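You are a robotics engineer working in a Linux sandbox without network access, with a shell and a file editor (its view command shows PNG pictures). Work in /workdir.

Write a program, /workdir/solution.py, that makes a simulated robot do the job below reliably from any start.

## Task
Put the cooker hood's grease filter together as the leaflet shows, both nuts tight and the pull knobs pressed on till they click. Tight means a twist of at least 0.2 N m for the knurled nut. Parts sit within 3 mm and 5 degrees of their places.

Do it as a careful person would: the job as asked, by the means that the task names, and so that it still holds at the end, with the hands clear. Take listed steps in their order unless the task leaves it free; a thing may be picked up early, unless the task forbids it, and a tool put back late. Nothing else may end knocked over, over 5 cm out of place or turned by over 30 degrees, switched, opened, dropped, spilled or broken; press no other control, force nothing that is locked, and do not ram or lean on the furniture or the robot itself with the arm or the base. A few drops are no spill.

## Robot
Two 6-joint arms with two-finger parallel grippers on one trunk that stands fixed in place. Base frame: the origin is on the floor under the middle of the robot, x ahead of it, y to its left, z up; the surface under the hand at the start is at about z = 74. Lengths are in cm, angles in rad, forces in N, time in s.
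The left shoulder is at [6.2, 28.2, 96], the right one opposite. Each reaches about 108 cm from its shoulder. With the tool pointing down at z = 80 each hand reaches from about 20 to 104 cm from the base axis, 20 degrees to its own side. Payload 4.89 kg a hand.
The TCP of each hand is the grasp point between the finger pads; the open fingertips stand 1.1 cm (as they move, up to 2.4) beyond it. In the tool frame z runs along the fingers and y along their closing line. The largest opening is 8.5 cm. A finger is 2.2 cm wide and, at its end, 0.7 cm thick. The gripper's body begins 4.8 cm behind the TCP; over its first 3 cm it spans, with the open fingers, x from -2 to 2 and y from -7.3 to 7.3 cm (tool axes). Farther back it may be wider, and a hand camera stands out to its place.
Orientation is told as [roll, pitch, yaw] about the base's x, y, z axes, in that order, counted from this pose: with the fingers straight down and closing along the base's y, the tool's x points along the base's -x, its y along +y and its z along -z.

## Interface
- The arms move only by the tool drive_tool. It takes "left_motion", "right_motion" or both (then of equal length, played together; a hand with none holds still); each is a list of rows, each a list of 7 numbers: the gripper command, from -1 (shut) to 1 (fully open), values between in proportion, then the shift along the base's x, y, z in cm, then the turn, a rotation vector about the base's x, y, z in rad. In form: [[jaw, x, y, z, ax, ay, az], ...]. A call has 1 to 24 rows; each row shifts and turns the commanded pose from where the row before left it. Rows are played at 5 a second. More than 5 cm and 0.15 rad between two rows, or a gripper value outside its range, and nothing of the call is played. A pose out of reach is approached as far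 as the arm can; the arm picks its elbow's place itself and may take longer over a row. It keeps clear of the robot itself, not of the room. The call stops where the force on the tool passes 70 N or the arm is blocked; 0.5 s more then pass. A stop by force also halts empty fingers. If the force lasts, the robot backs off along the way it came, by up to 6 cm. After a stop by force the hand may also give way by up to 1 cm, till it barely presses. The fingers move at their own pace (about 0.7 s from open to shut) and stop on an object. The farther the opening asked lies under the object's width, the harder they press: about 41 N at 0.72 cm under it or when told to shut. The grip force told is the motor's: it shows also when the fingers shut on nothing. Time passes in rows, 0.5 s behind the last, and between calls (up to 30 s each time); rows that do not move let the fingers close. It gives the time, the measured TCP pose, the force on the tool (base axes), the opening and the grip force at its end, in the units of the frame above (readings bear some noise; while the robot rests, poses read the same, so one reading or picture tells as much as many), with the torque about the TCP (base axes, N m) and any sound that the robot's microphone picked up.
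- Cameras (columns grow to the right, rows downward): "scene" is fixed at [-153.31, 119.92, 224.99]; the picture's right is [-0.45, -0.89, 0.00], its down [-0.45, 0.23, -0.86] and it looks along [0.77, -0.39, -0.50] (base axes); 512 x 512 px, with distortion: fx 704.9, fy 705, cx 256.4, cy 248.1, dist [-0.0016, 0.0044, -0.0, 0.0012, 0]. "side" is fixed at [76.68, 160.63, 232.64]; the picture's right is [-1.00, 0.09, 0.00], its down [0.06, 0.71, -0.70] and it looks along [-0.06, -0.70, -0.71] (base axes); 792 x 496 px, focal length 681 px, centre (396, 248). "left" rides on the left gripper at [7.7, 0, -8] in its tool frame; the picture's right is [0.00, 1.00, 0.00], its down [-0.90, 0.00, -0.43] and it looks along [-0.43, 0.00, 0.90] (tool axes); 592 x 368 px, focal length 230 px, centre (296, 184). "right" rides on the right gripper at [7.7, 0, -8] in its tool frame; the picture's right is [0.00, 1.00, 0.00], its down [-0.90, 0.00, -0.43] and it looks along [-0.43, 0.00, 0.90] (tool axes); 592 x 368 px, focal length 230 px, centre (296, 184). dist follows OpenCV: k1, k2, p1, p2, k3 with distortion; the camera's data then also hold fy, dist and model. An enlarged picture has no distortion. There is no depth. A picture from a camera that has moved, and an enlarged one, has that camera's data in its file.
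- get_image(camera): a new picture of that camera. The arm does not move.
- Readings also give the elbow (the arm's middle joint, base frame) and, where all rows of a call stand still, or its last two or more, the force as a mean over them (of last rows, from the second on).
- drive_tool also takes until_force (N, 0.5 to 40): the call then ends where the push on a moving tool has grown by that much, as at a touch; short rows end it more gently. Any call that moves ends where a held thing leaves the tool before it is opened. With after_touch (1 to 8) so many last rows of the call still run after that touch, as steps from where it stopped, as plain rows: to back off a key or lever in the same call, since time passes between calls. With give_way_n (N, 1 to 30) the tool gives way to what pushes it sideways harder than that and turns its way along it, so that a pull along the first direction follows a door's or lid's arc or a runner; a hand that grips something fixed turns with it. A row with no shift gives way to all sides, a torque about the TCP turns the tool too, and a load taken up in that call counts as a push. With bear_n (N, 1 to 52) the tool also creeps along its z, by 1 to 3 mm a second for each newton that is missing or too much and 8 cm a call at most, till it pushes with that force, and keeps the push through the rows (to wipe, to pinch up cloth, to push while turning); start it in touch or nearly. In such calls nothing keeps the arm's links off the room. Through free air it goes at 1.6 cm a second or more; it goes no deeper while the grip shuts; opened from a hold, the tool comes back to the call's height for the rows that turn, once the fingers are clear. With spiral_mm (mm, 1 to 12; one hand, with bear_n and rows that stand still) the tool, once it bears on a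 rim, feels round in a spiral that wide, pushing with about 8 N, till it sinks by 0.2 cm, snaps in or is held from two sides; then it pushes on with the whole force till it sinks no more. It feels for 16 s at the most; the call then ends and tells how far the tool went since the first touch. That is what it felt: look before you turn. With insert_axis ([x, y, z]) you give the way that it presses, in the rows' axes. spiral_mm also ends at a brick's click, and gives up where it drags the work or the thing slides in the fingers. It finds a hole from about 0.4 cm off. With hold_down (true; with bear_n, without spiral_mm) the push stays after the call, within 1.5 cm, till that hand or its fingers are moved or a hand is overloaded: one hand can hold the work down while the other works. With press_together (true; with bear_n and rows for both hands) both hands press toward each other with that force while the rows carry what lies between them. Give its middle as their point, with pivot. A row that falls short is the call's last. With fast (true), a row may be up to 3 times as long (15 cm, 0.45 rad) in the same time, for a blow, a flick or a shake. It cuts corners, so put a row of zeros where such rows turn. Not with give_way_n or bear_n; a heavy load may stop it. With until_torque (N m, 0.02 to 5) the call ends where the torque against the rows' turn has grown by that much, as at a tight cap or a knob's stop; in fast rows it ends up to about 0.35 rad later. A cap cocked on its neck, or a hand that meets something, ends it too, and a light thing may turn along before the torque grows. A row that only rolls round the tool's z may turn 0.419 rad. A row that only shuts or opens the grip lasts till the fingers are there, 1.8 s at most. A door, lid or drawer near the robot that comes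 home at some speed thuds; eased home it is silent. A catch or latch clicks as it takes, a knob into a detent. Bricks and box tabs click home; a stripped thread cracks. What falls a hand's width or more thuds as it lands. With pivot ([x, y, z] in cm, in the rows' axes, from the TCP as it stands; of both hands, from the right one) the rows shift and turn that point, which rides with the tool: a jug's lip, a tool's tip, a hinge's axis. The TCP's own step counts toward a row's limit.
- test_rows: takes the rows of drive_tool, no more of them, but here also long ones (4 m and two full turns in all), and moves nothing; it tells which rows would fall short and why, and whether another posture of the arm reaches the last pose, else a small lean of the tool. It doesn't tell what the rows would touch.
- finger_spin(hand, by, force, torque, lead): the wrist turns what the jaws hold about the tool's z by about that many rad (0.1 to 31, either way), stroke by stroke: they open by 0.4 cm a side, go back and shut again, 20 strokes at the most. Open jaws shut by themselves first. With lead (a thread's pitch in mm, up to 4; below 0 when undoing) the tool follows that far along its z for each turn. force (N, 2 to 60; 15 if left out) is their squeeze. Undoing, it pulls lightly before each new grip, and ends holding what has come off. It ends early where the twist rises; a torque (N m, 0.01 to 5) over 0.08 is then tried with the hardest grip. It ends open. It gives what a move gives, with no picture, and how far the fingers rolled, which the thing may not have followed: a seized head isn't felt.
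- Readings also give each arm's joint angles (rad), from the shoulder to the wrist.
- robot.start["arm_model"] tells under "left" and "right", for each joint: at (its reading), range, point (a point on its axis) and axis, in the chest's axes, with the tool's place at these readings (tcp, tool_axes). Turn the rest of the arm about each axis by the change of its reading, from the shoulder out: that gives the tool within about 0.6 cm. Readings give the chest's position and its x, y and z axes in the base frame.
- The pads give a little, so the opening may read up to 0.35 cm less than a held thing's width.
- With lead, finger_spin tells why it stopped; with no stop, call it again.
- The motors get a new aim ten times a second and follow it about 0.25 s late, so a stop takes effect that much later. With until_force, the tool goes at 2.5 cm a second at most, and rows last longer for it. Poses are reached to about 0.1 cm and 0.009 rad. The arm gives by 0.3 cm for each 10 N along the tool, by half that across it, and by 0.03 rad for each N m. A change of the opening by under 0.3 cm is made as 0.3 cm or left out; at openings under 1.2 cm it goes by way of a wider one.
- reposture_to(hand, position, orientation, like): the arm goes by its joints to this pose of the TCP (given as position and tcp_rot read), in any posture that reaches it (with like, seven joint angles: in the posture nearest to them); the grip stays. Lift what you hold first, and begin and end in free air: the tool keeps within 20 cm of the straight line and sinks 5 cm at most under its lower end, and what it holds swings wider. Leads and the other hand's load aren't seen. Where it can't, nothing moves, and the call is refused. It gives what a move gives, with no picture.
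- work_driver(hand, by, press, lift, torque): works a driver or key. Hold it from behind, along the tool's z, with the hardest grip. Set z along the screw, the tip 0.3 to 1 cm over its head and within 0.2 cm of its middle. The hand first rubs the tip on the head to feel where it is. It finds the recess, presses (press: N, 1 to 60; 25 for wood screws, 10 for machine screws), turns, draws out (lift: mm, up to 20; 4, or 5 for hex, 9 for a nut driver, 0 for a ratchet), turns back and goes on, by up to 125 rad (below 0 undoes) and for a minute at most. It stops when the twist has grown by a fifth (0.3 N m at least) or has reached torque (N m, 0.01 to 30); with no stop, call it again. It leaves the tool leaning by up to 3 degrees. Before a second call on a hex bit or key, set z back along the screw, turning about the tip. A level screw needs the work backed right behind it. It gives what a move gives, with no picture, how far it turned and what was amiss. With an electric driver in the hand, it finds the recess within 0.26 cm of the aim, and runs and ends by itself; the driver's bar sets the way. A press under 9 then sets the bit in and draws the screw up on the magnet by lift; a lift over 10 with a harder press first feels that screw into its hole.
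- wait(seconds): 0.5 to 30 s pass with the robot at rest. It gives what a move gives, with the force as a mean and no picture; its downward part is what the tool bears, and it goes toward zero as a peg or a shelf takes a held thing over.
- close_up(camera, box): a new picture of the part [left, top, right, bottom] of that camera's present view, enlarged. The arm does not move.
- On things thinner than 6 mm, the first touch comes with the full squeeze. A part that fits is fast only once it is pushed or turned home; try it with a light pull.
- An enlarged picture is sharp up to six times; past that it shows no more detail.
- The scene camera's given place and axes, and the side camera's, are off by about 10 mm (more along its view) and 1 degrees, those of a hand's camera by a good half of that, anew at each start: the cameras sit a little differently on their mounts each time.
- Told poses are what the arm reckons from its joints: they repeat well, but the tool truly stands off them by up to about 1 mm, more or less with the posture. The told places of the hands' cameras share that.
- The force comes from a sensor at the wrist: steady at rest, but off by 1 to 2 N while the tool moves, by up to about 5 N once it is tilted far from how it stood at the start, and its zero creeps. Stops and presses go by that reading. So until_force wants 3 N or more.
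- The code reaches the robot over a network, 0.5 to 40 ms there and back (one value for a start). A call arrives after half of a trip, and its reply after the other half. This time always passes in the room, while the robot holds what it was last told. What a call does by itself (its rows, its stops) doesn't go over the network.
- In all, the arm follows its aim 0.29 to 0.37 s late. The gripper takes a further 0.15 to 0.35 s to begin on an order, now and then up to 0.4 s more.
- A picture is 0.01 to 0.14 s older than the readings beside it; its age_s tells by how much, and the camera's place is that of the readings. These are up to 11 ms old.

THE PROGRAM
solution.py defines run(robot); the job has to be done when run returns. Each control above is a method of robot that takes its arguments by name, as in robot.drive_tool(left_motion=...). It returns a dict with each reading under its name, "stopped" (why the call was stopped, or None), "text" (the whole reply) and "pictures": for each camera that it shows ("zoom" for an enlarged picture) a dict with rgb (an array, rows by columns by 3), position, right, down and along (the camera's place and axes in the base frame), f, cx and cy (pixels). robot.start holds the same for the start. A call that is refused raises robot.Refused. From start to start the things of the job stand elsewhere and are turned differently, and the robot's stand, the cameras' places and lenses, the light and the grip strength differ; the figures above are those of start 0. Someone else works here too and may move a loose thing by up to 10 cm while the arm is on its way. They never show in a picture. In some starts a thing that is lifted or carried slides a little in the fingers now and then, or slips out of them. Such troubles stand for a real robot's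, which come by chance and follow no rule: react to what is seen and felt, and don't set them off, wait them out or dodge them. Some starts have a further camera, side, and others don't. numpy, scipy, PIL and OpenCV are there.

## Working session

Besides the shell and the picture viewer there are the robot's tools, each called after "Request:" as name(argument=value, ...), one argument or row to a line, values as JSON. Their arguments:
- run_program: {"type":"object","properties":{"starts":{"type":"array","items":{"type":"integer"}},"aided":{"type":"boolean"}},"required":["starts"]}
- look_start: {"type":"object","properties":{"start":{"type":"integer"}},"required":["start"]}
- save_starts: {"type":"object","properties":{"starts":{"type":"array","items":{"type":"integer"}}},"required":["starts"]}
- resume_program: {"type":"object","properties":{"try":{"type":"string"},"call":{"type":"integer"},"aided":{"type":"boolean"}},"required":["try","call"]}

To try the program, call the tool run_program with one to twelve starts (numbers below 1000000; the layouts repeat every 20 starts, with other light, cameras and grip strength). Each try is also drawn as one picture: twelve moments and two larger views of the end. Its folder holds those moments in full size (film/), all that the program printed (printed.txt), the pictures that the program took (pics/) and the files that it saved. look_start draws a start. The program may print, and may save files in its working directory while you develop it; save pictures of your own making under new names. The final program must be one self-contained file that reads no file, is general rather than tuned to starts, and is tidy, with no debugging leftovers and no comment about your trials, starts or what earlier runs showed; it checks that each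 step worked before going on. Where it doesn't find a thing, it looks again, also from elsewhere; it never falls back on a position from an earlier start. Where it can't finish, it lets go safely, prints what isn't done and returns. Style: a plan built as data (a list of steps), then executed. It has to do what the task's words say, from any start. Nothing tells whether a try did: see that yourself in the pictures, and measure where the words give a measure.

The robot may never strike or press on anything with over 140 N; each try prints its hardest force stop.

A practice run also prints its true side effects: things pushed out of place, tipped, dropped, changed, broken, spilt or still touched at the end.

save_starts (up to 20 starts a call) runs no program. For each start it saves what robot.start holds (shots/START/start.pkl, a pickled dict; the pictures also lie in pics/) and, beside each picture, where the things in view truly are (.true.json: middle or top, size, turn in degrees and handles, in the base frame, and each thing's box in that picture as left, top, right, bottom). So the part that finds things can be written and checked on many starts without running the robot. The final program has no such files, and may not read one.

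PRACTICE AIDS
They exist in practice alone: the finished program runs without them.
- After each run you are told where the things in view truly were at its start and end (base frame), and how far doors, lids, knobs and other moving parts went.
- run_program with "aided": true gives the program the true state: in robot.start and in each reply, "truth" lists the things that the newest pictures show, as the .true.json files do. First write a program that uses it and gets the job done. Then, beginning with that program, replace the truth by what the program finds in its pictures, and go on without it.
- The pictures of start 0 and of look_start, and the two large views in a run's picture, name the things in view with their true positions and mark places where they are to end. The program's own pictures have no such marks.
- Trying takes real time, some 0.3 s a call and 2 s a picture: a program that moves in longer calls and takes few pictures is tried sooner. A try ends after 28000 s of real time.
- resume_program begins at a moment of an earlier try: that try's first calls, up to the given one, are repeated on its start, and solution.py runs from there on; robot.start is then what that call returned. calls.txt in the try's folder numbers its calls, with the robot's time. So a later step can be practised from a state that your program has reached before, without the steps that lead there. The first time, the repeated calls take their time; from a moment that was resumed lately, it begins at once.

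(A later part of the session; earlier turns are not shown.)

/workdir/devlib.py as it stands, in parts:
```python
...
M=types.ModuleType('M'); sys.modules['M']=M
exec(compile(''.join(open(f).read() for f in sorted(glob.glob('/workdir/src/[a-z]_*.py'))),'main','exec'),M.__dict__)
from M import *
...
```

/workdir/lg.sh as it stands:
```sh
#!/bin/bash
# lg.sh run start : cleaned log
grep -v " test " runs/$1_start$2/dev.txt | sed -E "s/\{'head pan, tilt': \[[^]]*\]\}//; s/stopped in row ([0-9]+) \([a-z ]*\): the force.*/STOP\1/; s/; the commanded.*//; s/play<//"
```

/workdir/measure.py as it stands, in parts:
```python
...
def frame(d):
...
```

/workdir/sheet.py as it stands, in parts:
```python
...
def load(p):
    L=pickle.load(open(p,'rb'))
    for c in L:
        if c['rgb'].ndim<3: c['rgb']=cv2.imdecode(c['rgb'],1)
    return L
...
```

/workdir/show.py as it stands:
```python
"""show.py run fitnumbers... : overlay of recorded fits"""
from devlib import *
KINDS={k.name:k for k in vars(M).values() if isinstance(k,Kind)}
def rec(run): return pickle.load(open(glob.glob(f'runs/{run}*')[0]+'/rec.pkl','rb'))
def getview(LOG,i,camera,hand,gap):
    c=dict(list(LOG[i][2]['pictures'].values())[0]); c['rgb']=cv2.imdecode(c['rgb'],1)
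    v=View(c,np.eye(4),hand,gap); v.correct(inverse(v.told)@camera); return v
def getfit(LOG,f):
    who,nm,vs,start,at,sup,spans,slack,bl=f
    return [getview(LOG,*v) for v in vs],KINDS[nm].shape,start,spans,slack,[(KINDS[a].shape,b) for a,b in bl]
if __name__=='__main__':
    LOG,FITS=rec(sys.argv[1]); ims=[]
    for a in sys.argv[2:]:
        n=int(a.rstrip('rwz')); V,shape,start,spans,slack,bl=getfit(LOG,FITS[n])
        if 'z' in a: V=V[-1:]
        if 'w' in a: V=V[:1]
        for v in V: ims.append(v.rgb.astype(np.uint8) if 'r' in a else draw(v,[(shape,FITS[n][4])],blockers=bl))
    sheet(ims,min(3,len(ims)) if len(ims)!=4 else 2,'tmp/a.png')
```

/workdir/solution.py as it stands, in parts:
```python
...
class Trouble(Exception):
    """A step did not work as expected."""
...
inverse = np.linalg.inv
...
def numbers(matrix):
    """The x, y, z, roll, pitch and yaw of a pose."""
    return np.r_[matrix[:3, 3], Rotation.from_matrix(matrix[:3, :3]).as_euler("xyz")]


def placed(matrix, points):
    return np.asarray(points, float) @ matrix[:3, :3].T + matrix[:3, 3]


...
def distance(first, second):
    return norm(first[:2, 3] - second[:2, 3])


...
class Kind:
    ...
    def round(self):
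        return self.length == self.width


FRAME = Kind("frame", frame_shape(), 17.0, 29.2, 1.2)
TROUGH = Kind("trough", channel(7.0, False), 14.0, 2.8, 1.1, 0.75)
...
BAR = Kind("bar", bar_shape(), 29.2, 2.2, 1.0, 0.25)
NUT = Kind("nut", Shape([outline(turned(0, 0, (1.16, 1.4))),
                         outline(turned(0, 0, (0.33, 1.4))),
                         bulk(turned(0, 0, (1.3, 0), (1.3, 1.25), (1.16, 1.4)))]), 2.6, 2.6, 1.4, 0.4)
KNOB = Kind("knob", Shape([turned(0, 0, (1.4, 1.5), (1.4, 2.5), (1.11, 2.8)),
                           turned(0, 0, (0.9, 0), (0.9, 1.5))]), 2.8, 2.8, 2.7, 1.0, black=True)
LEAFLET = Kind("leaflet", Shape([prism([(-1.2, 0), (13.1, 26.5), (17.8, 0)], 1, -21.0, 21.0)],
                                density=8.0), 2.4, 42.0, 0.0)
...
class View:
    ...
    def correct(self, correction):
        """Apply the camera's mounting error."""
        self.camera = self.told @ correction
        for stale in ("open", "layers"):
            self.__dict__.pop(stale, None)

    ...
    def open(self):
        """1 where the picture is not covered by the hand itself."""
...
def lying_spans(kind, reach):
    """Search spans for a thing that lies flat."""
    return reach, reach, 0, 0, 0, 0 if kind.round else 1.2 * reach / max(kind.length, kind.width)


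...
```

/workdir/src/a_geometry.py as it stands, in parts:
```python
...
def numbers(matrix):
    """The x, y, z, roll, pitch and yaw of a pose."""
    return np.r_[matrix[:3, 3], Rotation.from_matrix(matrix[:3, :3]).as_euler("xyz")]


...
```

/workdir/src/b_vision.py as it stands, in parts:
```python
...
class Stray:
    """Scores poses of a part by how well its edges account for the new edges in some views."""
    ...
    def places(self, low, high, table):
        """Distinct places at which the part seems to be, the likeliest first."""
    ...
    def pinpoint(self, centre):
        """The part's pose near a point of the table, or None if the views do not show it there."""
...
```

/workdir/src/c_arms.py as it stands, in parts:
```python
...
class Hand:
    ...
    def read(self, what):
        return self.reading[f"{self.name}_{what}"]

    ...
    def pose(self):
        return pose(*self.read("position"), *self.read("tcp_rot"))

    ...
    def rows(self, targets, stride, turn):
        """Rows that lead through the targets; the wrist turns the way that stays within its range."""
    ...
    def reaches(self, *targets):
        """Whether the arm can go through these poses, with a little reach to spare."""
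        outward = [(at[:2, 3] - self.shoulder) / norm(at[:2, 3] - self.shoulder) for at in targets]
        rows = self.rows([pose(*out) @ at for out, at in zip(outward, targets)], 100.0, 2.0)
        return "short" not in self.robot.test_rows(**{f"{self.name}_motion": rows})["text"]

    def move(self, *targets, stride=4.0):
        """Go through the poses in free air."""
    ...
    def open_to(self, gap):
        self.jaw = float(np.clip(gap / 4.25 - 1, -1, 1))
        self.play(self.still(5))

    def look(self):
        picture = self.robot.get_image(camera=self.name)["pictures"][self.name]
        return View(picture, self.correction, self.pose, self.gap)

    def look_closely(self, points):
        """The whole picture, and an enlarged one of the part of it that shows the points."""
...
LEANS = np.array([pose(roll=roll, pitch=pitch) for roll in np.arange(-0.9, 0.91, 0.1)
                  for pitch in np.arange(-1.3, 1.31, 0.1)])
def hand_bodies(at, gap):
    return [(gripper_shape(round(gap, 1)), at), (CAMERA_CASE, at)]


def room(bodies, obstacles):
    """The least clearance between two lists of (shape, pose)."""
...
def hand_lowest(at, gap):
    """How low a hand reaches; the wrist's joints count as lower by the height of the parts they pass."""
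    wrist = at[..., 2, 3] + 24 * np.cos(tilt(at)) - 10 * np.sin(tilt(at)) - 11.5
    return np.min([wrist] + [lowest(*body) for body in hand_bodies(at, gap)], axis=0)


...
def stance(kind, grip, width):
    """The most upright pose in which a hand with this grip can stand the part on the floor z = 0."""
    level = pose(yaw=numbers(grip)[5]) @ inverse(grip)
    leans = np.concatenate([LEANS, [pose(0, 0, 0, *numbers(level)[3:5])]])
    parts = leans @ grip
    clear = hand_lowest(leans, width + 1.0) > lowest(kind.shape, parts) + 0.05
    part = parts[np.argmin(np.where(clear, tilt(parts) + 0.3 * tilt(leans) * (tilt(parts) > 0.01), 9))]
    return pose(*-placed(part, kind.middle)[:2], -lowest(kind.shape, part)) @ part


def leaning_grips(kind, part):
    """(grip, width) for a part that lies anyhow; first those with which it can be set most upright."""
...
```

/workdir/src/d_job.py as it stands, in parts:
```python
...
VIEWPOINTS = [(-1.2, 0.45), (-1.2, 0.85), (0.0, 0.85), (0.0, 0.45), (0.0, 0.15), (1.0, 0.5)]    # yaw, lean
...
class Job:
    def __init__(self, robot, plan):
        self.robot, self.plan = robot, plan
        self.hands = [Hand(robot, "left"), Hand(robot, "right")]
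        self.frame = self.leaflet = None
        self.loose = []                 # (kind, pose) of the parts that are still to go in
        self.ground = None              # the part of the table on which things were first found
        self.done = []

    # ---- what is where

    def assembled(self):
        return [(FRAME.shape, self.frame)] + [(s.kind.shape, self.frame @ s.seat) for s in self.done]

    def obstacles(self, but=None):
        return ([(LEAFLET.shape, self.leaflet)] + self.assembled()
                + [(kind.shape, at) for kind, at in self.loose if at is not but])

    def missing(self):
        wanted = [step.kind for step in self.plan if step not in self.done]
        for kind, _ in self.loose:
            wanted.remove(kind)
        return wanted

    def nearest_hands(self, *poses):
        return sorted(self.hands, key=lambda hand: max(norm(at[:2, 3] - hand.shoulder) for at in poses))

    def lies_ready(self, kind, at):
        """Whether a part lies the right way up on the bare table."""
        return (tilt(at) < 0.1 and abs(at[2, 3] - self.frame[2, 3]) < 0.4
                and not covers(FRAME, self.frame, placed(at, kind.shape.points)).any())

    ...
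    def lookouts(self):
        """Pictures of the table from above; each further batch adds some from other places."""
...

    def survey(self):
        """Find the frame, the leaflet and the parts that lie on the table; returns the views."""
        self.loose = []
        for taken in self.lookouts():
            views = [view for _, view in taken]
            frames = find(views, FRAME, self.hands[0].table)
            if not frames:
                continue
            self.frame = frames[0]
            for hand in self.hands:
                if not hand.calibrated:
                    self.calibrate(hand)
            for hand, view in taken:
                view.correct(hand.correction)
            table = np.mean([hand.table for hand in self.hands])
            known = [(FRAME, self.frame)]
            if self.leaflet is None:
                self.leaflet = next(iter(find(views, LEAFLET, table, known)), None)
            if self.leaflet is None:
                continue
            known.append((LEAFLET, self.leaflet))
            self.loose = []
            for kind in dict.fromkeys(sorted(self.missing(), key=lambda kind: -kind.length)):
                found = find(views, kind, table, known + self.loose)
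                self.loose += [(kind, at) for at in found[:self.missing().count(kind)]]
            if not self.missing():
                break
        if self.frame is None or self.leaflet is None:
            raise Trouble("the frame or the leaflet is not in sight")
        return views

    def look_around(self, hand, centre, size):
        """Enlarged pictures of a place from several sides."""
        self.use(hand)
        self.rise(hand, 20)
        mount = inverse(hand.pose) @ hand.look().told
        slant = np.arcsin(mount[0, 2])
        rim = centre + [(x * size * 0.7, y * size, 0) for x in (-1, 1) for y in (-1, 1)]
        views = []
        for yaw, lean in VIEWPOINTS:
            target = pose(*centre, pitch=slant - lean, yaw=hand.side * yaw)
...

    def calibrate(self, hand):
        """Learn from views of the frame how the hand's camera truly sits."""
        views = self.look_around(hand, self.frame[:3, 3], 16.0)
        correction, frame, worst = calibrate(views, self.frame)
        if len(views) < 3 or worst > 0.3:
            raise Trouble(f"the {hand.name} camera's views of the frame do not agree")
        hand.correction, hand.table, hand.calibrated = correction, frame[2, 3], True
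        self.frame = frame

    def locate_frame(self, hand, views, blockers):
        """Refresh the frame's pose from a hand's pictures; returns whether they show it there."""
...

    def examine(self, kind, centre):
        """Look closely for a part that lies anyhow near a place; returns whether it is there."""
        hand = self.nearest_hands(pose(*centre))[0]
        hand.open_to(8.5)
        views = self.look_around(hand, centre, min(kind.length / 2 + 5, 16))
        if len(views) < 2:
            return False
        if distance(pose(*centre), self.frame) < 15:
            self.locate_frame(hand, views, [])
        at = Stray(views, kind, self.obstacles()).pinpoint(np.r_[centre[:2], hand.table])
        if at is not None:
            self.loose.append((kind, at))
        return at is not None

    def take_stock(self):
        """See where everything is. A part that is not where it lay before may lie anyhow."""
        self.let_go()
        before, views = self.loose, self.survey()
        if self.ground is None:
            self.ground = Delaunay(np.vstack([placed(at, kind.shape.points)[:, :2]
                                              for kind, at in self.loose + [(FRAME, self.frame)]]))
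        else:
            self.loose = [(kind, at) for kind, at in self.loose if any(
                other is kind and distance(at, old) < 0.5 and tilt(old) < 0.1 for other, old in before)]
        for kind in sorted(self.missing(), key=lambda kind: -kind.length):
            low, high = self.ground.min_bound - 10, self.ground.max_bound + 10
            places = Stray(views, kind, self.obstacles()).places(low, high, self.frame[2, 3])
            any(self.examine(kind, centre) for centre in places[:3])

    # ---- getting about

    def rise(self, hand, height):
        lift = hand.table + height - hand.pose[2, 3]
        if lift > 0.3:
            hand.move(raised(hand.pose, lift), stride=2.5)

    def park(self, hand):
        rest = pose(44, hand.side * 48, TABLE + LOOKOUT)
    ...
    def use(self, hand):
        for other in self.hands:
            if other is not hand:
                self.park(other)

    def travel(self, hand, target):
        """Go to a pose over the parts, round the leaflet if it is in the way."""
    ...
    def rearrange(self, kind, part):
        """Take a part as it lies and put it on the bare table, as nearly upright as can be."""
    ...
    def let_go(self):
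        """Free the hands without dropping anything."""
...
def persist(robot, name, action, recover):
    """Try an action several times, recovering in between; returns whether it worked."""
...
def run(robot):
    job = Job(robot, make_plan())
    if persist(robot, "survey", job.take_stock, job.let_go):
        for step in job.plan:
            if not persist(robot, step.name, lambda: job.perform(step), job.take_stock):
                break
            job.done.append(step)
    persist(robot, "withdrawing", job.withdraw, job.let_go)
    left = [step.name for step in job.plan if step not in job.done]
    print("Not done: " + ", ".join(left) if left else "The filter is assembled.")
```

```bash
cd /workdir && python3 - <<'E'
p='src/c_arms.py'; s=open(p).read()
s=s.replace('''    level = pose(yaw=numbers(grip)[5]) @ inverse(grip)
    leans = np.concatenate([LEANS, [pose(0, 0, 0, *numbers(level)[3:5])]])
''','''    leans = np.concatenate([LEANS, [pose(0, 0, 0, *numbers(inverse(grip))[3:5])]])
''')
open(p,'w').write(s)
p='src/d_job.py'; s=open(p).read()
a=s.index("    def survey(self):"); b=s.index("    def calibrate(self, hand):")
s=s[:a]+'''    def survey(self):
        """Find the frame, the leaflet and the parts as they are laid out."""
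        for taken in self.lookouts():
            views = [view for _, view in taken]
            self.frame = next(iter(find(views, FRAME, self.table)), None)
            if self.frame is None:
                continue
            for hand in self.hands:
                if not hand.calibrated:
                    self.calibrate(hand)
            for hand, view in taken:
                view.correct(hand.correction)
            self.leaflet = next(iter(find(views, LEAFLET, self.table, [(FRAME, self.frame)])), None)
            if self.leaflet is None:
                continue
            self.loose = []
            for kind in dict.fromkeys(self.missing()):
                found = find(views, kind, self.table, [(FRAME, self.frame), (LEAFLET, self.leaflet)] + self.loose)
                self.loose += [(kind, at) for at in found[:self.missing().count(kind)]]
            if not self.missing():
                break
        if self.frame is None or self.leaflet is None:
            raise Trouble("the frame or the leaflet is not in sight")
        self.ground = Delaunay(np.vstack([placed(at, kind.shape.extent)[:, :2]
                                          for kind, at in self.loose + [(FRAME, self.frame)]]))
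        self.seek(views)

    def look_around(self, hand, centre, half_length, half_width):
        """Enlarged pictures of a place from several sides."""
        self.use(hand)
        self.rise(hand, 20)
        hand.open_to(8.5)
        mount = inverse(hand.pose) @ hand.look().told
        slant = np.arcsin(mount[0, 2])
        rim = centre + [(x * half_length, y * half_width, 0) for x in (-1, 1) for y in (-1, 1)]
        views = []
        for yaw, lean in VIEWPOINTS:
            target = pose(*centre, pitch=slant - lean, yaw=hand.side * yaw)
            target = target @ pose(*(-mount[:3, 3] - 27 * mount[:3, 2])) @ pose(x=1.0)
            if self.leaflet is None:
                if hand.reaches(target):
                    hand.move(target)
                    views.append(hand.look_closely(rim)[1])
            elif room(hand_bodies(target, 8.5), self.obstacles()[:1]) > 2.5 and hand.reaches(target):
                self.travel(hand, target)
                views.append(hand.look_closely(rim)[1])
        return views

'''+s[b:]
s=s.replace("self.look_around(hand, self.frame[:3, 3], 16.0)","self.look_around(hand, self.frame[:3, 3], 11.0, 16.5)")
a=s.index("    def examine(self"); b=s.index("    # ---- getting about")
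s=s[:a]+'''    def examine(self, kind, centre):
        """Look closely for a part that lies anyhow near a place; returns whether it is there."""
        hand, size = self.nearest_hands(pose(*centre))[0], min(kind.length / 2 + 4, 14)
        views = self.look_around(hand, centre, size, size)
        if len(views) < 2:
            return False
        if distance(pose(*centre), self.frame) < 15:
            self.locate_frame(hand, views, [])
        at = Stray(views, kind, self.obstacles()).pinpoint(np.r_[centre[:2], hand.table])
        if at is not None:
            self.loose.append((kind, at))
        return at is not None

    def seek(self, views):
        """Search the views for the parts whose places are not known."""
        low, high = self.ground.min_bound - 10, self.ground.max_bound + 10
        for kind in self.missing():
            for centre in Stray(views, kind, self.obstacles()).places(low, high, self.table)[:3]:
                if self.examine(kind, centre):
                    break

    def take_stock(self):
        """After a mishap: free the hands, see what is still where it was, and seek the rest."""
        self.let_go()
        *_, taken = self.lookouts()
        views = [view for _, view in taken]
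        if not self.locate_frame(self.hands[0], views, []):
            frames = find(views, FRAME, self.table)
            if not frames:
                raise Trouble("the frame is not in sight")
            self.frame = frames[0]
        sightings = [(kind, *fit(views, kind.shape, at, lying_spans(kind, 0.4)))
                     for kind, at in self.loose if self.lies_ready(kind, at)]
        self.loose = [(kind, at) for kind, at, support in sightings if support > 0.3]
        self.seek(views)

'''+s[b:]
s=s.replace('''    def missing(self):
        wanted = [step.kind for step in self.plan if step not in self.done]
        for kind, _ in self.loose:
            wanted.remove(kind)
        return wanted
''','''    def missing(self):
        """The kinds of the parts whose places are not known, the longest first."""
        wanted = [step.kind for step in self.plan if step not in self.done]
        for kind, _ in self.loose:
            wanted.remove(kind)
        return sorted(wanted, key=lambda kind: -kind.length)
''').replace('''    # ---- what is where

''','''    # ---- what is where

    @property
    def table(self):
        return np.mean([hand.table for hand in self.hands])

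''').replace('persist(robot, "survey", job.take_stock, job.let_go)','persist(robot, "survey", job.survey, job.let_go)')
open(p,'w').write(s)
E
cat > hook.py <<'E'


# ======== DEV HOOK ========
import pickle as _pk, traceback as _tb, sys as _sys, time as _time, builtins as _bi, resource as _res
_CFG=__CFG__
_LOG=[]; _F=open("dev.txt","w"); _N=[0]; _JOB=[]
def _w(*a): _F.write(" ".join(str(x) for x in a)+"\n"); _F.flush()
def _r(a,n=2): return np.round(np.asarray(a,float),n).tolist()
def print(*a):
    _w("PRINT",*a)
    if not _CFG.get("quiet") or "Not done" in a[0] or "assembled" in a[0] or "Traceback" in a[0] or "File" in a[0]: _bi.print(*a)
class _Rec:
    def __init__(s,robot):
        s._r=robot; s.start=robot.start; s.Refused=robot.Refused; _LOG.append(("start",{},s._pack(robot.start)))
        s._rng=np.random.default_rng(int(robot.start["pictures"]["scene"]["rgb"].sum()) if "scene" in robot.start.get("pictures",{}) else int(robot.start["t"]*10)); s._drop=None; s._last=-9; s._count=0
    def _pack(s,r):
        r=dict(r); P={}
        for k,c in r.get("pictures",{}).items():
            if k not in("scene","side"):
                cv2.imwrite("p%d.png"%len(_LOG),c["rgb"][...,::-1]); P[k]=dict(c,rgb=None)
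        r["pictures"]=P; return r
    def _inject(s,k,who):
        """dev only: let go of a carried part to practise the recovery"""
        h="left" if "left_motion" in k else "right"; hand=_JOB[0].hands[h=="right"]; rows=k[h+"_motion"]
        if "close_on" in who:
            s._drop=None; p=_CFG.get("drop",0); step=len(_JOB[0].done)
            if "pick" in who and s._last!=step and s._rng.random()<(p[_JOB[0].plan[step].kind.name] if isinstance(p,dict) else p):
                s._drop=s._rng.choice([0,1,2,3,4],p=_CFG.get("modes",[.35,.25,.15,.1,.15])); s._seen=0
        if s._drop is None or not hand.holding or "insert" not in who: return None
        mode=s._drop; s._seen+=1
        if mode in(0,1,4) and s._seen==1: at=int(s._rng.integers(2,max(3,len(rows)-2))) if mode!=1 else len(rows)-1
        elif mode==2 and s._seen==2: at=int(s._rng.integers(0,len(rows)))
        elif mode==3 and "feel" in who: at=0
        else: return None
        s._drop=None; s._last=len(_JOB[0].done); jaw=(hand.gap+1.2)/4.25-1
        new=[list(r) for r in rows[:at+3]]
        for r in new[at:]: r[0]=jaw
        if mode==4:
            ax=np.zeros(3); ax[int(s._rng.integers(2)) if hand.holding.round else 0]=s._rng.choice([-1,1])*0.14; ax=(hand.pose[:3,:3]@ax).tolist()
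            up=[[-1,0,0,2.5,*ax]]+[[-1,0,0,0,*ax]]*int(s._rng.integers(2,6))
            s._r.drive_tool(**{h+"_motion":[list(r) for r in rows[:at]]}); new=up+[[jaw,0,0,0,0,0,0]]*4
        s._r.drive_tool(**{h+"_motion":new[:24]})
        r=dict(s._r.drive_tool(**{h+"_motion":[[jaw,0,0,1.5,0,0,0]]*2+[[-1,0,0,0,0,0,0]]*4})); r["stopped"]="INJECTED the held thing left the tool"
        _w("DROP mode",mode,"row",at,"of",len(rows)); return r
    def __getattr__(s,name):
        def call(**k):
            f=_sys._getframe(1); who=[]
            while f and len(who)<7: who.append(f.f_code.co_name); f=f.f_back
            r=(name=="drive_tool" and _JOB and s._inject(k,who)) or getattr(s._r,name)(**k)
            _LOG.append((name,k,s._pack(r))); _N[0]=len(_LOG)-1
            for c in r.get("pictures",{}).values(): c["id"]=_N[0]
            h=k.get("hand") or ("left" if "left_motion" in k else "right")
            if name=="test_rows": _w(_N[0],"test",h,r["text"][:90])
            elif name not in("get_image","close_up"):
                extra={a:b for a,b in r.items() if not a.startswith(("left","right","chest","stopped","head")) and a not in("text","pictures","truth","t","stopped")}
                _w(_N[0],"t=%.0f"%r["t"],"<".join(who[1:5]),h[0],_r(r[h+"_position"]),_r(r[h+"_tcp_rot"],3),"gap",r[h+"_finger_gap"],"F",r[h+"_ft_force"],"M",r[h+"_moment"],(r["stopped"] or "")[:110],extra or "","")
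            return r
        return call
_View=View
class View(_View):
    def __init__(s,p,*a): _View.__init__(s,p,*a); s.id=p.get("id")
_KINDS={k.name:k for k in list(globals().values()) if isinstance(k,Kind)}
_nm=lambda sh:[k.name for k in _KINDS.values() if k.shape is sh][0]
_vs=lambda views:[(v.id,v.camera,v.hand,v.gap) for v in views]
_fit=fit; _FITS=[]; _STRAYS=[]
def fit(views,shape,start,spans,slack=(0,)*6,blockers=()):
    at,sup=_fit(views,shape,start,spans,slack,blockers); who=_sys._getframe(1).f_code.co_name
    if who not in("find","pinpoint"):
        _FITS.append((who,_nm(shape),_vs(views),start,at,sup,spans,slack,[(_nm(a),b) for a,b in blockers]))
        _w("   fit#%d"%(len(_FITS)-1),who,_nm(shape),"sup %.2f"%sup,"d",_r(numbers(inverse(start)@at),3),"at",_r(numbers(at),3))
    return at,sup
def _wrap(name):
    orig=getattr(Stray,name)
    def new(s,*a):
        t=_time.process_time(); r=orig(s,*a); _STRAYS.append((name,s.kind.name,_vs(s.views),[(_nm(x),b) for x,b in s.known],a,r))
        _w("STRAY#%d"%(len(_STRAYS)-1),name,s.kind.name,len(s.views),"views %.0fs"%(_time.process_time()-t),[_r(x,1) for x in r[:3]] if name=="places" else (None if r is None else _r(numbers(r))),[(round(x[0],3),round(x[1],2)) for x in s.results[::4]] if name!="places" else "")
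        _save(); return r
    setattr(Stray,name,new)
_wrap("places"); _wrap("pinpoint")
_cal=calibrate
def calibrate(*a):
    r=_cal(*a); _w("CAL",_r(numbers(r[0]),3),_r(numbers(r[1]),3),r[2]); return r
_find=find
def find(v,k,*a):
    r=_find(v,k,*a); _w("FIND",k.name,[_r(numbers(x)[[0,1,5]]) for x in r]); return r
_perform=Job.perform; _init=Job.__init__
def _dump(job,step): _w("STEP",step.name,"call",_N[0],"mem",_res.getrusage(0).ru_maxrss//1000,"cpu %.0f"%_time.process_time()); return _perform(job,step)
def _new(job,*a): _init(job,*a); _JOB.append(job)
Job.perform=_dump; Job.__init__=_new
def _save(): _pk.dump((_LOG,_FITS,_STRAYS),open("rec.pkl","wb"))
_run=run
def run(robot):
    try: _run(_Rec(robot))
    except Exception: print(_tb.format_exc()[-1200:])
    finally: _save()
E
cat > build.py <<'E'
"""build.py final | build.py "{'drop':0.5,'quiet':1}" """
import glob,sys
s=''.join(open(f).read() for f in sorted(glob.glob('/workdir/src/[a-z]_*.py')))
if 'final' not in sys.argv: s+=open('/workdir/hook.py').read().replace('__CFG__',sys.argv[1] if len(sys.argv)>1 else '{}')
compile(s,'solution.py','exec'); open('/workdir/solution.py','w').write(s); print(len(s.split('\n')),'lines')
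E
python3 - <<'E'
s=open('/workdir/show.py').read()
s=s.replace('''def rec(run): return pickle.load(open(glob.glob(f'runs/{run}*')[0]+'/rec.pkl','rb'))''','''def rec(run,strays=False):
    R=pickle.load(open(f'runs/{run}/rec.pkl','rb')); R[0].append(f'runs/{run}')
    return R if strays else R[:2]''').replace("c['rgb']=cv2.imdecode(c['rgb'],1)","c['rgb']=cv2.imdecode(c['rgb'],1) if c['rgb'] is not None else cv2.imread(f'{LOG[-1]}/p{i}.png')[...,::-1].copy()")
open('/workdir/show.py','w').write(s)
E
cat > t9.py <<'E'
from devlib import *
for name,kind,part in [('tilted trough',TROUGH,pose(z=0.7,roll=0.5)),('side trough',TROUGH,pose(z=1.4,roll=np.pi/2)),('flip trough',TROUGH,pose(z=1.4,roll=np.pi)),('side knob',KNOB,pose(z=1.4,roll=np.pi/2,yaw=0.3)),('flip knob',KNOB,pose(z=2.8,roll=np.pi)),('flip nut',NUT,pose(z=1.4,roll=np.pi)),('side nut',NUT,pose(z=1.3,roll=np.pi/2)),('side bar',BAR,pose(z=1.1,roll=np.pi/2)),('flip bar',BAR,pose(z=1.8,roll=np.pi-0.8)),('nut',NUT,pose())]:
    t=time.time(); G=leaning_grips(kind,part); n=0
    print(name,len(G),round(time.time()-t,1))
    for g,w in G:
        h=part@inverse(g)
        if hand_lowest(h,w+0.9)>0.1:
            st=stance(kind,g,w); print('   w',w,'grasp',numbers(h),'-> part',numbers(st)[2:],'hand',numbers(st@inverse(g))[2:]); n+=1
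            if n==2: break
E
python3 t9.py; python3 build.py "{'drop':0.6,'quiet':1}"; ./lg.sh 015 11 | awk '/STEP knob/{c++} c==1' | cut -c1-200 | tail -16
```

```text
tilted trough 225 0.1
   w 2.8 grasp [ 0.    -1.568  3.571  0.5    0.     0.   ] -> part [ 0. -0.  0.  0.] hand [ 3.271 -0.     0.     0.   ]
   w 2.8 grasp [-0.253 -1.556  3.549  0.509 -0.175 -0.097] -> part [ 0. -0.  0. -0.] hand [ 3.246 -0.    -0.2   -0.   ]
side trough 225 0.1
   w 1.4 grasp [ 0.    -0.7    3.033 -0.     0.     0.   ] -> part [ 1.628  0.771 -0.1    0.   ] hand [ 3.259 -0.8   -0.1    0.   ]
   w 1.4 grasp [ 3.015 -0.7    3.006 -0.     0.2   -0.   ] -> part [ 2.957  0.628 -0.321  0.165] hand [ 5.342 -0.9   -0.2    0.   ]
flip trough 225 0.1
   w 2.8 grasp [-3.662  0.     2.586 -0.    -0.8    0.   ] -> part [ 6.673  0.138  1.237 -2.921] hand [ 9.748 -0.1    1.1    0.   ]
   w 2.8 grasp [ 3.662  0.     2.586 -0.     0.8   -0.   ] -> part [ 6.673  0.138 -1.237  2.921] hand [ 9.748 -0.1   -1.1    0.   ]
side knob 270 0.1
   w 2.8 grasp [ 0.861 -2.782  2.586 -0.     0.8   -1.271] -> part [0.    0.    0.    1.571] hand [ 2.912 -0.    -0.771 -0.   ]
   w 2.8 grasp [ 0.803 -2.597  2.749 -0.     0.6   -1.271] -> part [0.153 0.171 0.    1.571] hand [ 3.061 -0.    -0.8    0.   ]
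flip knob 405 0.2
   w 2.8 grasp [-0.718 -0.     2.849 -0.    -0.6    0.   ] -> part [ 1.805  3.142  1.4   -0.   ] hand [ 2.52 -0.    0.8   0.  ]
   w 2.8 grasp [ 0.718  0.     2.849 -0.     0.6    0.   ] -> part [ 1.805  3.142 -1.4   -0.   ] hand [ 2.52 -0.   -0.8   0.  ]
flip nut 405 0.1
   w 2.6 grasp [-0.726  0.     2.761 -0.    -0.6    0.   ] -> part [ 1.494  3.142  1.4   -0.   ] hand [ 2.44 -0.    0.8   0.  ]
   w 2.6 grasp [ 0.726  0.     2.761 -0.     0.6    0.   ] -> part [ 1.494  3.142 -1.4   -0.   ] hand [ 2.44 -0.   -0.8   0.  ]
side nut 270 0.1
   w 2.6 grasp [ 0.    -1.201  3.784 -0.    -0.4    1.571] -> part [ 0.471  0.371  0.    -1.571] hand [ 2.49 -0.    0.8  -0.  ]
   w 2.6 grasp [ 0.    -1.201  3.784 -0.     0.4   -1.571] -> part [ 0.471  0.371 -0.     1.571] hand [ 2.49 -0.   -0.8  -0.  ]
side bar 225 0.1
   w 1.0 grasp [ 0.    -0.5    2.735 -0.     0.     0.   ] -> part [ 3.571  0.671 -0.2   -0.   ] hand [ 4.951 -0.9   -0.2    0.   ]
   w 1.0 grasp [ 0.265 -0.5    2.708 -0.     0.2   -0.   ] -> part [ 3.868  0.645 -0.223  0.16 ] hand [ 5.259 -0.9   -0.1    0.   ]
flip bar 450 0.2
   w 1.0 grasp [ 0.    -1.985  3.127  0.771  0.     0.   ] -> part [ 3.571  0.671 -0.2   -0.   ] hand [ 5.377 -0.9   -0.2    0.   ]
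   w 1.0 grasp [-0.265 -2.176  3.323  0.781 -0.143 -0.14 ] -> part [ 2.473  0.661  0.124 -0.157] hand [ 4.487 -0.9    0.    -0.   ]
nut 405 0.1
   w 2.6 grasp [ 0.     0.     2.686  0.     0.    -0.   ] -> part [ 0. -0.  0.  0.] hand [ 2.686 -0.     0.     0.   ]
   w 2.6 grasp [ 0.     0.     2.686  0.     0.    -0.524] -> part [0.    0.    0.    0.524] hand [ 2.686 -0.     0.    -0.   ]
1473 lines
488 t=1086 move<settle l [68.23, 0.39, 82.49] [-0.002, 0.007, -0.145] gap 2.76 F [0.7, -0.4, -0.3] M [0.06, 0.09, 0.01]   
489 t=1087 move<settle l [68.31, 0.4, 82.48] [-0.002, 0.007, -0.145] gap 2.76 F [0.4, -0.3, -0.5] M [0.04, 0.05, 0.0]   
490 t=1088 move<settle l [68.24, 0.31, 82.49] [-0.002, 0.007, -0.145] gap 2.76 F [0.6, -0.5, -0.8] M [0.08, 0.08, 0.0]   
491 t=1090 feel<insert l [68.31, 0.32, 81.69] [-0.002, 0.007, -0.145] gap 2.76 F [1.1, -0.3, 0.5] M [0.05, 0.05, 0.0] STOP9
492 t=1094 insert<perform l [68.38, 0.46, 80.99] [-0.002, 0.003, -0.145] gap 2.76 F [-0.2, -0.1, 1.8] M [0.09, 0.01, 0.01] stopped in row 5 (left hand): it sank and bears again, or is held from two si
493 t=1096 open_to<release l [68.38, 0.46, 81.0] [-0.002, 0.003, -0.145] gap 3.21 F [0.5, -0.7, 0.0] M [0.11, 0.07, 0.02]   
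494 t=1098 move<release l [68.42, 0.42, 85.46] [-0.002, 0.003, -0.145] gap 3.21 F [0.7, -1.0, -0.6] M [0.15, 0.1, -0.02]   
495 t=1101 open_to<press_home l [68.42, 0.42, 85.47] [-0.002, 0.003, -0.145] gap 0.0 F [0.6, -0.8, -0.6] M [0.12, 0.08, -0.02]   
496 t=1102 move<press_home l [68.44, 0.5, 83.28] [-0.002, 0.003, -0.145] gap 0.0 F [0.4, -0.3, -0.2] M [0.06, 0.05, 0.0]   
497 t=1107 press_home<perform l [68.48, 0.48, 82.69] [-0.002, -0.004, -0.145] gap 0.0 F [-10.6, 5.1, 52.0] M [0.25, 0.47, 0.01]  {'heard': 'snap'} 
498 t=1109 move<press_home l [68.42, 0.52, 84.54] [-0.002, 0.004, -0.145] gap 0.0 F [0.1, -0.3, -0.9] M [0.05, 0.0, -0.03]   
499 t=1111 move<press_home l [68.48, 0.5, 87.14] [0.0, -0.01, -0.145] gap 0.0 F [0.0, -0.5, -0.6] M [0.08, -0.01, -0.01]   
500 t=1114 open_to<check l [68.48, 0.5, 87.14] [0.0, -0.01, -0.145] gap 8.49 F [0.3, -0.5, -0.7] M [0.09, 0.03, 0.0]   
501 t=1115 move<check l [66.36, 0.71, 87.07] [0.005, -0.003, -0.145] gap 8.49 F [0.4, -0.2, -0.4] M [0.06, 0.05, 0.0]   
   fit#142 locate_frame frame sup 0.43 d [-0.002, -0.018, 0.025, 0.0, 0.0, -0.0] at [69.179, 6.376, 74.002, 0.0, 0.0, -0.146]
   fit#143 check knob sup 0.53 d [0.0, -0.0, 0.135, 0.0, 0.0, -0.0] at [68.305, 0.44, 77.637, 0.0, 0.0, -0.146]main:843: UserWarning: Gimbal lock detected. Setting third angle to zero since it is not possible to uniquely determine all angles.
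```

```bash
cd /workdir && python3 - <<'E'
p='src/a_geometry.py'; s=open(p).read()
s=s.replace('''    return np.r_[matrix[:3, 3], Rotation.from_matrix(matrix[:3, :3]).as_euler("xyz")]
''','''    roll, yaw = np.arctan2(matrix[2, 1], matrix[2, 2]), np.arctan2(matrix[1, 0], matrix[0, 0])
    return np.r_[matrix[:3, 3], roll, np.arcsin(np.clip(-matrix[2, 0], -1, 1)), yaw]
''')
open(p,'w').write(s)
E
python3 build.py "{'drop':0.6,'quiet':1}"
```

```text
1474 lines
```

Request:
run_program(
  starts=[2,3,6,7,9,10,13],
)

```text
start 2: the program ran to its end; ended at 2771 s after 2044 calls; force stops 0; side effects: none; picture: runs/016_start2/film.png
truly, at the start (base frame, cm): filter frame middle [69.3, 6.6, 76.4], turned -83.0 degrees; grease trough middle [61.7, 26.8, 74.7], turned -92.0 degrees; grease trough middle [61.0, 32.5, 74.7], turned -90.0 degrees; grease trough middle [58.3, 41.3, 74.7], turned -122.0 degrees; grease trough middle [77.8, 25.7, 74.7], turned -94.0 degrees; grease trough middle [75.8, 39.1, 74.7], turned -137.0 degrees; grease trough middle [80.3, 52.6, 74.7], turned 115.0 degrees; baffle middle [62.9, -13.4, 74.7], turned -85.0 degrees; baffle middle [68.5, -21.4, 74.7], turned -82.0 degrees; baffle middle [63.8, -31.6, 74.7], turned -60.0 degrees; baffle middle [90.0, -11.0, 74.7], turned 176.0 degrees; baffle middle [82.9, -21.4, 74.7], turned -179.0 degrees; clamp bar middle [53.6, 6.1, 75.0], turned 97.0 degrees; knurled nut middle [78.4, -32.6, 74.7], turned 93.0 degrees; pull knob middle [86.2, 16.0, 75.4], turned 83.0 degrees; knurled nut middle [89.0, -25.3, 74.7], turned 153.0 degrees
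truly, at the end (base frame, cm): filter frame middle [69.3, 6.9, 76.4], turned -83.0 degrees; grease trough middle [68.7, 12.9, 75.1], turned -83.0 degrees; grease trough middle [69.1, 9.0, 75.1], turned -83.0 degrees; grease trough middle [70.1, 1.0, 75.1], turned -83.0 degrees; grease trough middle [68.2, 16.9, 75.1], turned -83.0 degrees; grease trough middle [70.4, -3.0, 75.1], turned 97.0 degrees; baffle middle [70.3, -1.0, 75.8], turned -83.0 degrees; baffle middle [69.3, 6.8, 75.8], turned -83.0 degrees; baffle middle [68.9, 10.9, 75.8], turned -83.0 degrees; baffle middle [69.8, 2.9, 75.8], turned 97.0 degrees; baffle middle [68.3, 5.1, 77.2], turned -101.0 degrees; clamp bar middle [53.6, 6.1, 75.0], turned 97.0 degrees; knurled nut middle [78.4, -32.6, 74.7], turned 93.0 degrees; pull knob middle [86.2, 16.0, 75.4], turned 83.0 degrees; knurled nut middle [89.0, -25.3, 74.7], turned 153.0 degrees; pull knob middle [99.8, 32.5, 75.4], turned 123.0 degrees
Not done: baffle at +8, clamp bar, nut at -13.5, nut at +13.5, knob at -6, knob at +6

start 3: the program ran to its end; ended at 236 s after 174 calls; force stops 0; side effects: trough is still touched; picture: runs/016_start3/film.png
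truly, at the start (base frame, cm): filter frame middle [69.4, -1.7, 76.4], turned -90.0 degrees; grease trough middle [52.9, 18.7, 74.7], turned -83.0 degrees; grease trough middle [55.3, 25.0, 74.7], turned 81.0 degrees; grease trough middle [57.1, 36.8, 74.7], turned -179.0 degrees; grease trough middle [70.1, 19.0, 74.7], turned -85.0 degrees; grease trough middle [95.7, 28.0, 74.7], turned 172.0 degrees; grease trough middle [74.0, 29.4, 74.7], turned 43.0 degrees; baffle middle [61.6, -21.3, 74.7], turned 96.0 degrees; baffle middle [72.8, -39.6, 74.7], turned -133.0 degrees; baffle middle [54.6, -35.2, 74.7], turned -20.0 degrees; baffle middle [69.2, -28.6, 74.7], turned -85.0 degrees; baffle middle [88.3, -40.0, 74.7], turned -173.0 degrees; clamp bar middle [48.8, -2.3, 75.0], turned -93.0 degrees; knurled nut middle [62.5, -38.8, 74.7], turned 175.0 degrees; pull knob middle [75.2, 46.2, 75.4], turned 79.0 degrees; knurled nut middle [81.9, -8.4, 74.7], turned 134.0 degrees
truly, at the end (base frame, cm): filter frame middle [69.4, -1.7, 76.4], turned -90.0 degrees; grease trough middle [52.9, 18.7, 74.7], turned -83.0 degrees; grease trough middle [55.3, 25.0, 74.7], turned 81.0 degrees; grease trough middle [57.1, 36.8, 74.7], turned -179.0 degrees; grease trough middle [67.1, 15.9, 78.4], turned -84.0 degrees; grease trough middle [95.7, 28.0, 74.7], turned 172.0 degrees; grease trough middle [74.0, 29.4, 74.7], turned 43.0 degrees; baffle middle [61.6, -21.3, 74.7], turned 96.0 degrees; baffle middle [72.8, -39.6, 74.7], turned -133.0 degrees; baffle middle [54.6, -35.2, 74.7], turned -20.0 degrees; baffle middle [69.2, -28.6, 74.7], turned -85.0 degrees; baffle middle [88.3, -40.0, 74.7], turned -173.0 degrees; clamp bar middle [48.8, -2.3, 75.0], turned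 -93.0 degrees; knurled nut middle [62.5, -38.8, 74.7], turned 175.0 degrees; pull knob middle [75.2, 46.2, 75.4], turned 79.0 degrees; knurled nut middle [81.9, -8.4, 74.7], turned 134.0 degrees
most recent call last):
  File "solution.py", line 1340, in let_go
    self.set_down(hand)
    ~~~~~~~~~~~~~^^^^^^
  File "solution.py", line 1205, in set_down
    raise Trouble(f"there is no room to lay the {kind.name} down")
<run_path>.Trouble: there is no room to lay the trough down

During handling of the above exception, another exception occurred:

Traceback (most recent call last):
  File "solution.py", line 1471, in run
    try: _run(_Rec(robot))
         ~~~~^^^^^^^^^^^^^
  File "solution.py", line 1373, in run
    if not persist(robot, step.name, lambda: job.perform(step), job.take_stock):
           ~~~~~~~^^^^^^^^^^^^^^^^^^^^^^^^^^^^^^^^^^^^^^^^^^^^^^^^^^^^^^^^^^^^^
  File "solution.py", line 1361, in persist
    recover()
    ~~~~~~~^^
  File "solution.py", line 1035, in take_stock
    self.let_go()
    ~~~~~~~~~~~^^
  File "solution.py", line 1342, in let_go
    print(trouble)
    ~~~~~^^^^^^^^^
  File "solution.py", line 1389, in print
    if not _CFG.get("quiet") or "Not done" in a[0] or "assembled" in a[0] or "Traceback" in a[0] or "File" in a[0]: _bi.print(*a)
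                                ^^^^^^^^^^^^^^^^^^
TypeError: argument of type 'Trouble' is not iterable

start 6: the program ran to its end; ended at 4511 s after 2949 calls; force stops 0; side effects: none; picture: runs/016_start6/film.png
truly, at the start (base frame, cm): filter frame middle [70.6, 5.7, 76.4], turned -93.0 degrees; grease trough middle [66.1, 54.1, 74.7], turned -86.0 degrees; grease trough middle [52.8, 4.4, 74.7], turned 178.0 degrees; grease trough middle [67.8, 37.4, 74.7], turned -66.0 degrees; grease trough middle [85.1, 25.5, 74.7], turned -85.0 degrees; grease trough middle [62.3, 47.4, 74.7], turned 74.0 degrees; grease trough middle [85.3, 44.6, 74.7], turned 104.0 degrees; baffle middle [60.5, -15.7, 74.7], turned -97.0 degrees; baffle middle [69.0, -21.7, 74.7], turned -95.0 degrees; baffle middle [70.9, -33.9, 74.7], turned -160.0 degrees; baffle middle [80.5, -14.3, 74.7], turned -82.0 degrees; baffle middle [95.3, -30.1, 74.7], turned -46.0 degrees; clamp bar middle [57.7, 6.0, 75.0], turned -90.0 degrees; knurled nut middle [88.5, -2.4, 74.7], turned -69.0 degrees; pull knob middle [53.8, 25.2, 75.4], turned -65.0 degrees; knurled nut middle [52.9, -31.8, 74.7], turned -14.0 degrees
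truly, at the end (base frame, cm): filter frame middle [70.6, 6.1, 76.4], turned -93.0 degrees; grease trough middle [70.3, 0.1, 75.1], turned -93.0 degrees; grease trough middle [70.1, -3.9, 75.1], turned 87.0 degrees; grease trough middle [70.9, 12.0, 75.1], turned -93.0 degrees; grease trough middle [71.2, 16.1, 75.1], turned -93.0 degrees; grease trough middle [70.5, 4.1, 75.1], turned 87.0 degrees; grease trough middle [70.7, 8.1, 75.1], turned 86.0 degrees; baffle middle [70.2, -2.0, 75.8], turned -93.0 degrees; baffle middle [70.6, 6.1, 75.8], turned 87.0 degrees; baffle middle [70.8, 10.1, 75.8], turned -93.0 degrees; baffle middle [70.3, 2.1, 75.8], turned 87.0 degrees; baffle middle [71.1, 14.0, 75.8], turned -94.0 degrees; clamp bar middle [70.7, 5.9, 77.5], turned -93.0 degrees; knurled nut middle [71.4, 19.5, 78.3], turned -139.0 degrees; pull knob middle [70.3, -0.1, 78.9], turned -140.0 degrees; knurled nut middle [69.8, -7.4, 78.1], turned 92.0 degrees
Not done: knob at +6

start 7: the program ran to its end; ended at 3128 s after 2238 calls; force stops 0; side effects: none; picture: runs/016_start7/film.png
truly, at the start (base frame, cm): filter frame middle [70.5, 7.6, 76.4], turned -86.0 degrees; grease trough middle [68.7, 31.0, 74.7], turned -84.0 degrees; grease trough middle [61.0, 37.5, 74.7], turned -90.0 degrees; grease trough middle [64.1, 48.1, 74.7], turned 162.0 degrees; grease trough middle [87.6, 15.2, 74.7], turned 10.0 degrees; grease trough middle [84.4, 44.7, 74.7], turned 73.0 degrees; grease trough middle [61.6, 63.0, 74.7], turned -60.0 degrees; baffle middle [60.5, -11.0, 74.7], turned -90.0 degrees; baffle middle [55.9, -24.2, 74.7], turned 165.0 degrees; baffle middle [69.6, -33.9, 74.7], turned 112.0 degrees; baffle middle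 [91.8, -27.5, 74.7], turned 43.0 degrees; baffle middle [84.8, -16.4, 74.7], turned -89.0 degrees; clamp bar middle [52.8, 13.0, 75.0], turned -94.0 degrees; knurled nut middle [69.5, -20.9, 74.7], turned 97.0 degrees; pull knob middle [96.9, 41.0, 75.4], turned 140.0 degrees; knurled nut middle [83.6, 0.2, 74.7], turned -12.0 degrees
truly, at the end (base frame, cm): filter frame middle [70.4, 7.9, 76.4], turned -86.0 degrees; grease trough middle [70.3, 9.9, 75.1], turned -86.0 degrees; grease trough middle [70.0, 14.0, 75.1], turned -86.0 degrees; grease trough middle [71.0, 2.0, 75.1], turned 94.0 degrees; grease trough middle [69.7, 17.8, 75.1], turned 94.0 degrees; grease trough middle [70.6, 5.9, 75.1], turned 95.0 degrees; grease trough middle [71.3, -2.1, 75.1], turned -86.0 degrees; baffle middle [71.1, -0.1, 75.8], turned -85.0 degrees; baffle middle [55.8, -24.2, 74.7], turned 167.0 degrees; baffle middle [69.6, -33.9, 74.7], turned 112.0 degrees; baffle middle [91.8, -27.5, 74.7], turned 43.0 degrees; baffle middle [56.7, -4.2, 74.7], turned 0.0 degrees; clamp bar middle [52.8, 13.0, 75.0], turned -94.0 degrees; knurled nut middle [69.5, -20.9, 74.7], turned 97.0 degrees; pull knob middle [96.9, 41.0, 75.4], turned 140.0 degrees; knurled nut middle [83.6, 0.2, 74.7], turned -12.0 degrees
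Not done: baffle at -8, baffle at -4, baffle at +0, baffle at +4, baffle at +8, clamp bar, nut at -13.5, nut at +13.5, knob at -6, knob at +6

start 9: the program ran to its end; ended at 2250 s after 1667 calls; force stops 0; side effects: none; picture: runs/016_start9/film.png
truly, at the start (base frame, cm): filter frame middle [57.5, 7.6, 76.4], turned -97.0 degrees; grease trough middle [37.9, 15.6, 74.7], turned -11.0 degrees; grease trough middle [52.0, 51.3, 74.7], turned -112.0 degrees; grease trough middle [72.3, 54.4, 74.7], turned 75.0 degrees; grease trough middle [68.6, 26.6, 74.7], turned -93.0 degrees; grease trough middle [53.5, 38.2, 74.7], turned 86.0 degrees; grease trough middle [82.4, 36.1, 74.7], turned 135.0 degrees; baffle middle [73.2, 3.0, 74.7], turned 18.0 degrees; baffle middle [56.9, -23.5, 74.7], turned -72.0 degrees; baffle middle [44.3, -36.9, 74.7], turned 153.0 degrees; baffle middle [60.8, -13.1, 74.7], turned -78.0 degrees; baffle middle [73.6, -36.1, 74.7], turned 2.0 degrees; clamp bar middle [43.3, 11.9, 75.0], turned 89.0 degrees; knurled nut middle [75.5, -24.0, 74.7], turned 89.0 degrees; pull knob middle [63.9, 46.6, 75.4], turned -9.0 degrees; knurled nut middle [41.2, -10.3, 74.7], turned -90.0 degrees
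truly, at the end (base frame, cm): filter frame middle [57.5, 7.6, 76.4], turned -97.0 degrees; grease trough middle [40.7, 16.7, 74.7], turned -1.0 degrees; grease trough middle [57.4, 5.6, 75.1], turned -97.0 degrees; grease trough middle [56.8, 1.7, 75.1], turned 83.0 degrees; grease trough middle [58.8, 17.6, 75.1], turned -97.0 degrees; grease trough middle [58.3, 13.5, 75.1], turned 83.0 degrees; grease trough middle [57.7, 9.7, 75.1], turned 83.0 degrees; baffle middle [73.2, 3.0, 74.7], turned 18.0 degrees; baffle middle [56.9, -23.5, 74.7], turned -72.0 degrees; baffle middle [44.3, -36.9, 74.7], turned 153.0 degrees; baffle middle [60.8, -13.1, 74.7], turned -78.0 degrees; baffle middle [73.6, -36.1, 74.7], turned 2.0 degrees; clamp bar middle [43.3, 11.9, 75.0], turned 89.0 degrees; knurled nut middle [75.5, -24.0, 74.7], turned 89.0 degrees; pull knob middle [63.9, 46.6, 75.4], turned -9.0 degrees; knurled nut middle [41.2, -10.3, 74.7], turned -90.0 degrees
Not done: trough at -10, baffle at -8, baffle at -4, baffle at +0, baffle at +4, baffle at +8, clamp bar, nut at -13.5, nut at +13.5, knob at -6, knob at +6

start 10: the program ran to its end; ended at 3447 s after 2111 calls; force stops 0; side effects: none; picture: runs/016_start10/film.png
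truly, at the start (base frame, cm): filter frame middle [72.9, -8.3, 76.4], turned -87.0 degrees; grease trough middle [70.5, 27.9, 74.7], turned -109.0 degrees; grease trough middle [52.6, -9.2, 74.7], turned 178.0 degrees; grease trough middle [59.5, 40.9, 74.7], turned 161.0 degrees; grease trough middle [79.6, 11.4, 74.7], turned -98.0 degrees; grease trough middle [58.8, 14.3, 74.7], turned 125.0 degrees; grease trough middle [89.3, 28.3, 74.7], turned 151.0 degrees; baffle middle [59.8, -29.7, 74.7], turned -72.0 degrees; baffle middle [60.7, -37.5, 74.7], turned -87.0 degrees; baffle middle [60.4, -43.4, 74.7], turned -94.0 degrees; baffle middle [77.6, -28.6, 74.7], turned -78.0 degrees; baffle middle [76.0, -42.2, 74.7], turned -8.0 degrees; clamp bar middle [57.8, -8.0, 75.0], turned -88.0 degrees; knurled nut middle [82.5, -42.7, 74.7], turned 148.0 degrees; pull knob middle [59.6, 26.2, 75.4], turned 27.0 degrees; knurled nut middle [74.8, -58.0, 74.7], turned 23.0 degrees
truly, at the end (base frame, cm): filter frame middle [72.7, -8.1, 76.4], turned -87.0 degrees; grease trough middle [72.8, -10.1, 75.1], turned -87.0 degrees; grease trough middle [72.7, -6.0, 75.1], turned 93.0 degrees; grease trough middle [73.2, -18.1, 75.1], turned 93.0 degrees; grease trough middle [72.2, 1.9, 75.1], turned -87.0 degrees; grease trough middle [72.4, -2.0, 75.1], turned 93.0 degrees; grease trough middle [73.1, -14.0, 75.1], turned 93.0 degrees; baffle middle [72.9, -12.0, 75.8], turned 93.0 degrees; baffle middle [72.7, -8.1, 75.8], turned 93.0 degrees; baffle middle [72.3, -0.1, 75.8], turned -87.0 degrees; baffle middle [73.1, -16.1, 75.8], turned -87.0 degrees; baffle middle [72.5, -4.1, 75.8], turned -87.0 degrees; clamp bar middle [72.8, -8.2, 77.5], turned -87.0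 degrees; knurled nut middle [73.4, -21.6, 78.1], turned -61.0 degrees; pull knob middle [72.5, -2.2, 78.9], turned 28.0 degrees; knurled nut middle [72.0, 5.4, 78.3], turned -170.0 degrees
The filter is assembled.

start 13: the program ran to its end; ended at 4551 s after 3310 calls; force stops 0; side effects: none; picture: runs/016_start13/film.png
truly, at the start (base frame, cm): filter frame middle [73.4, 2.5, 76.4], turned 97.0 degrees; grease trough middle [58.1, 24.6, 74.7], turned -70.0 degrees; grease trough middle [58.4, 32.9, 74.7], turned -78.0 degrees; grease trough middle [61.0, 39.0, 74.7], turned -90.0 degrees; grease trough middle [76.3, 26.9, 74.7], turned -101.0 degrees; grease trough middle [74.9, 50.1, 74.7], turned 81.0 degrees; grease trough middle [90.9, 39.8, 74.7], turned 162.0 degrees; baffle middle [93.4, -29.8, 74.7], turned 111.0 degrees; baffle middle [66.9, -42.2, 74.7], turned 105.0 degrees; baffle middle [64.1, -23.9, 74.7], turned -173.0 degrees; baffle middle [82.0, -17.5, 74.7], turned -90.0 degrees; baffle middle [79.5, -22.5, 74.7], turned -90.0 degrees; clamp bar middle [55.9, 2.9, 75.0], turned 97.0 degrees; knurled nut middle [53.4, -21.3, 74.7], turned 131.0 degrees; pull knob middle [61.0, 45.4, 75.4], turned -31.0 degrees; knurled nut middle [79.7, -37.0, 74.7], turned 167.0 degrees
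truly, at the end (base frame, cm): filter frame middle [73.4, 2.7, 76.4], turned 97.0 degrees; grease trough middle [72.7, 8.6, 75.1], turned -83.0 degrees; grease trough middle [73.1, 4.7, 75.1], turned -83.0 degrees; grease trough middle [73.7, 0.8, 75.1], turned 97.0 degrees; grease trough middle [72.2, 12.7, 75.1], turned -83.0 degrees; grease trough middle [74.6, -7.3, 75.1], turned 96.0 degrees; grease trough middle [74.1, -3.2, 75.1], turned 97.0 degrees; baffle middle [63.1, -15.4, 74.7], turned 90.0 degrees; baffle middle [66.9, -42.2, 74.7], turned 105.0 degrees; baffle middle [73.5, 2.8, 75.8], turned -83.0 degrees; baffle middle [74.3, -5.3, 75.8], turned -83.0 degrees; baffle middle [73.9, -1.2, 75.8], turned -83.0 degrees; clamp bar middle [55.9, 2.9, 75.0], turned 97.0 degrees; knurled nut middle [53.4, -21.3, 74.7], turned 131.0 degrees; pull knob middle [61.0, 45.4, 75.4], turned -31.0 degrees; knurled nut middle [79.7, -37.0, 74.7], turned 167.0 degrees
Not done: baffle at +0, baffle at +4, baffle at +8, clamp bar, nut at -13.5, nut at +13.5, knob at -6, knob at +6
```

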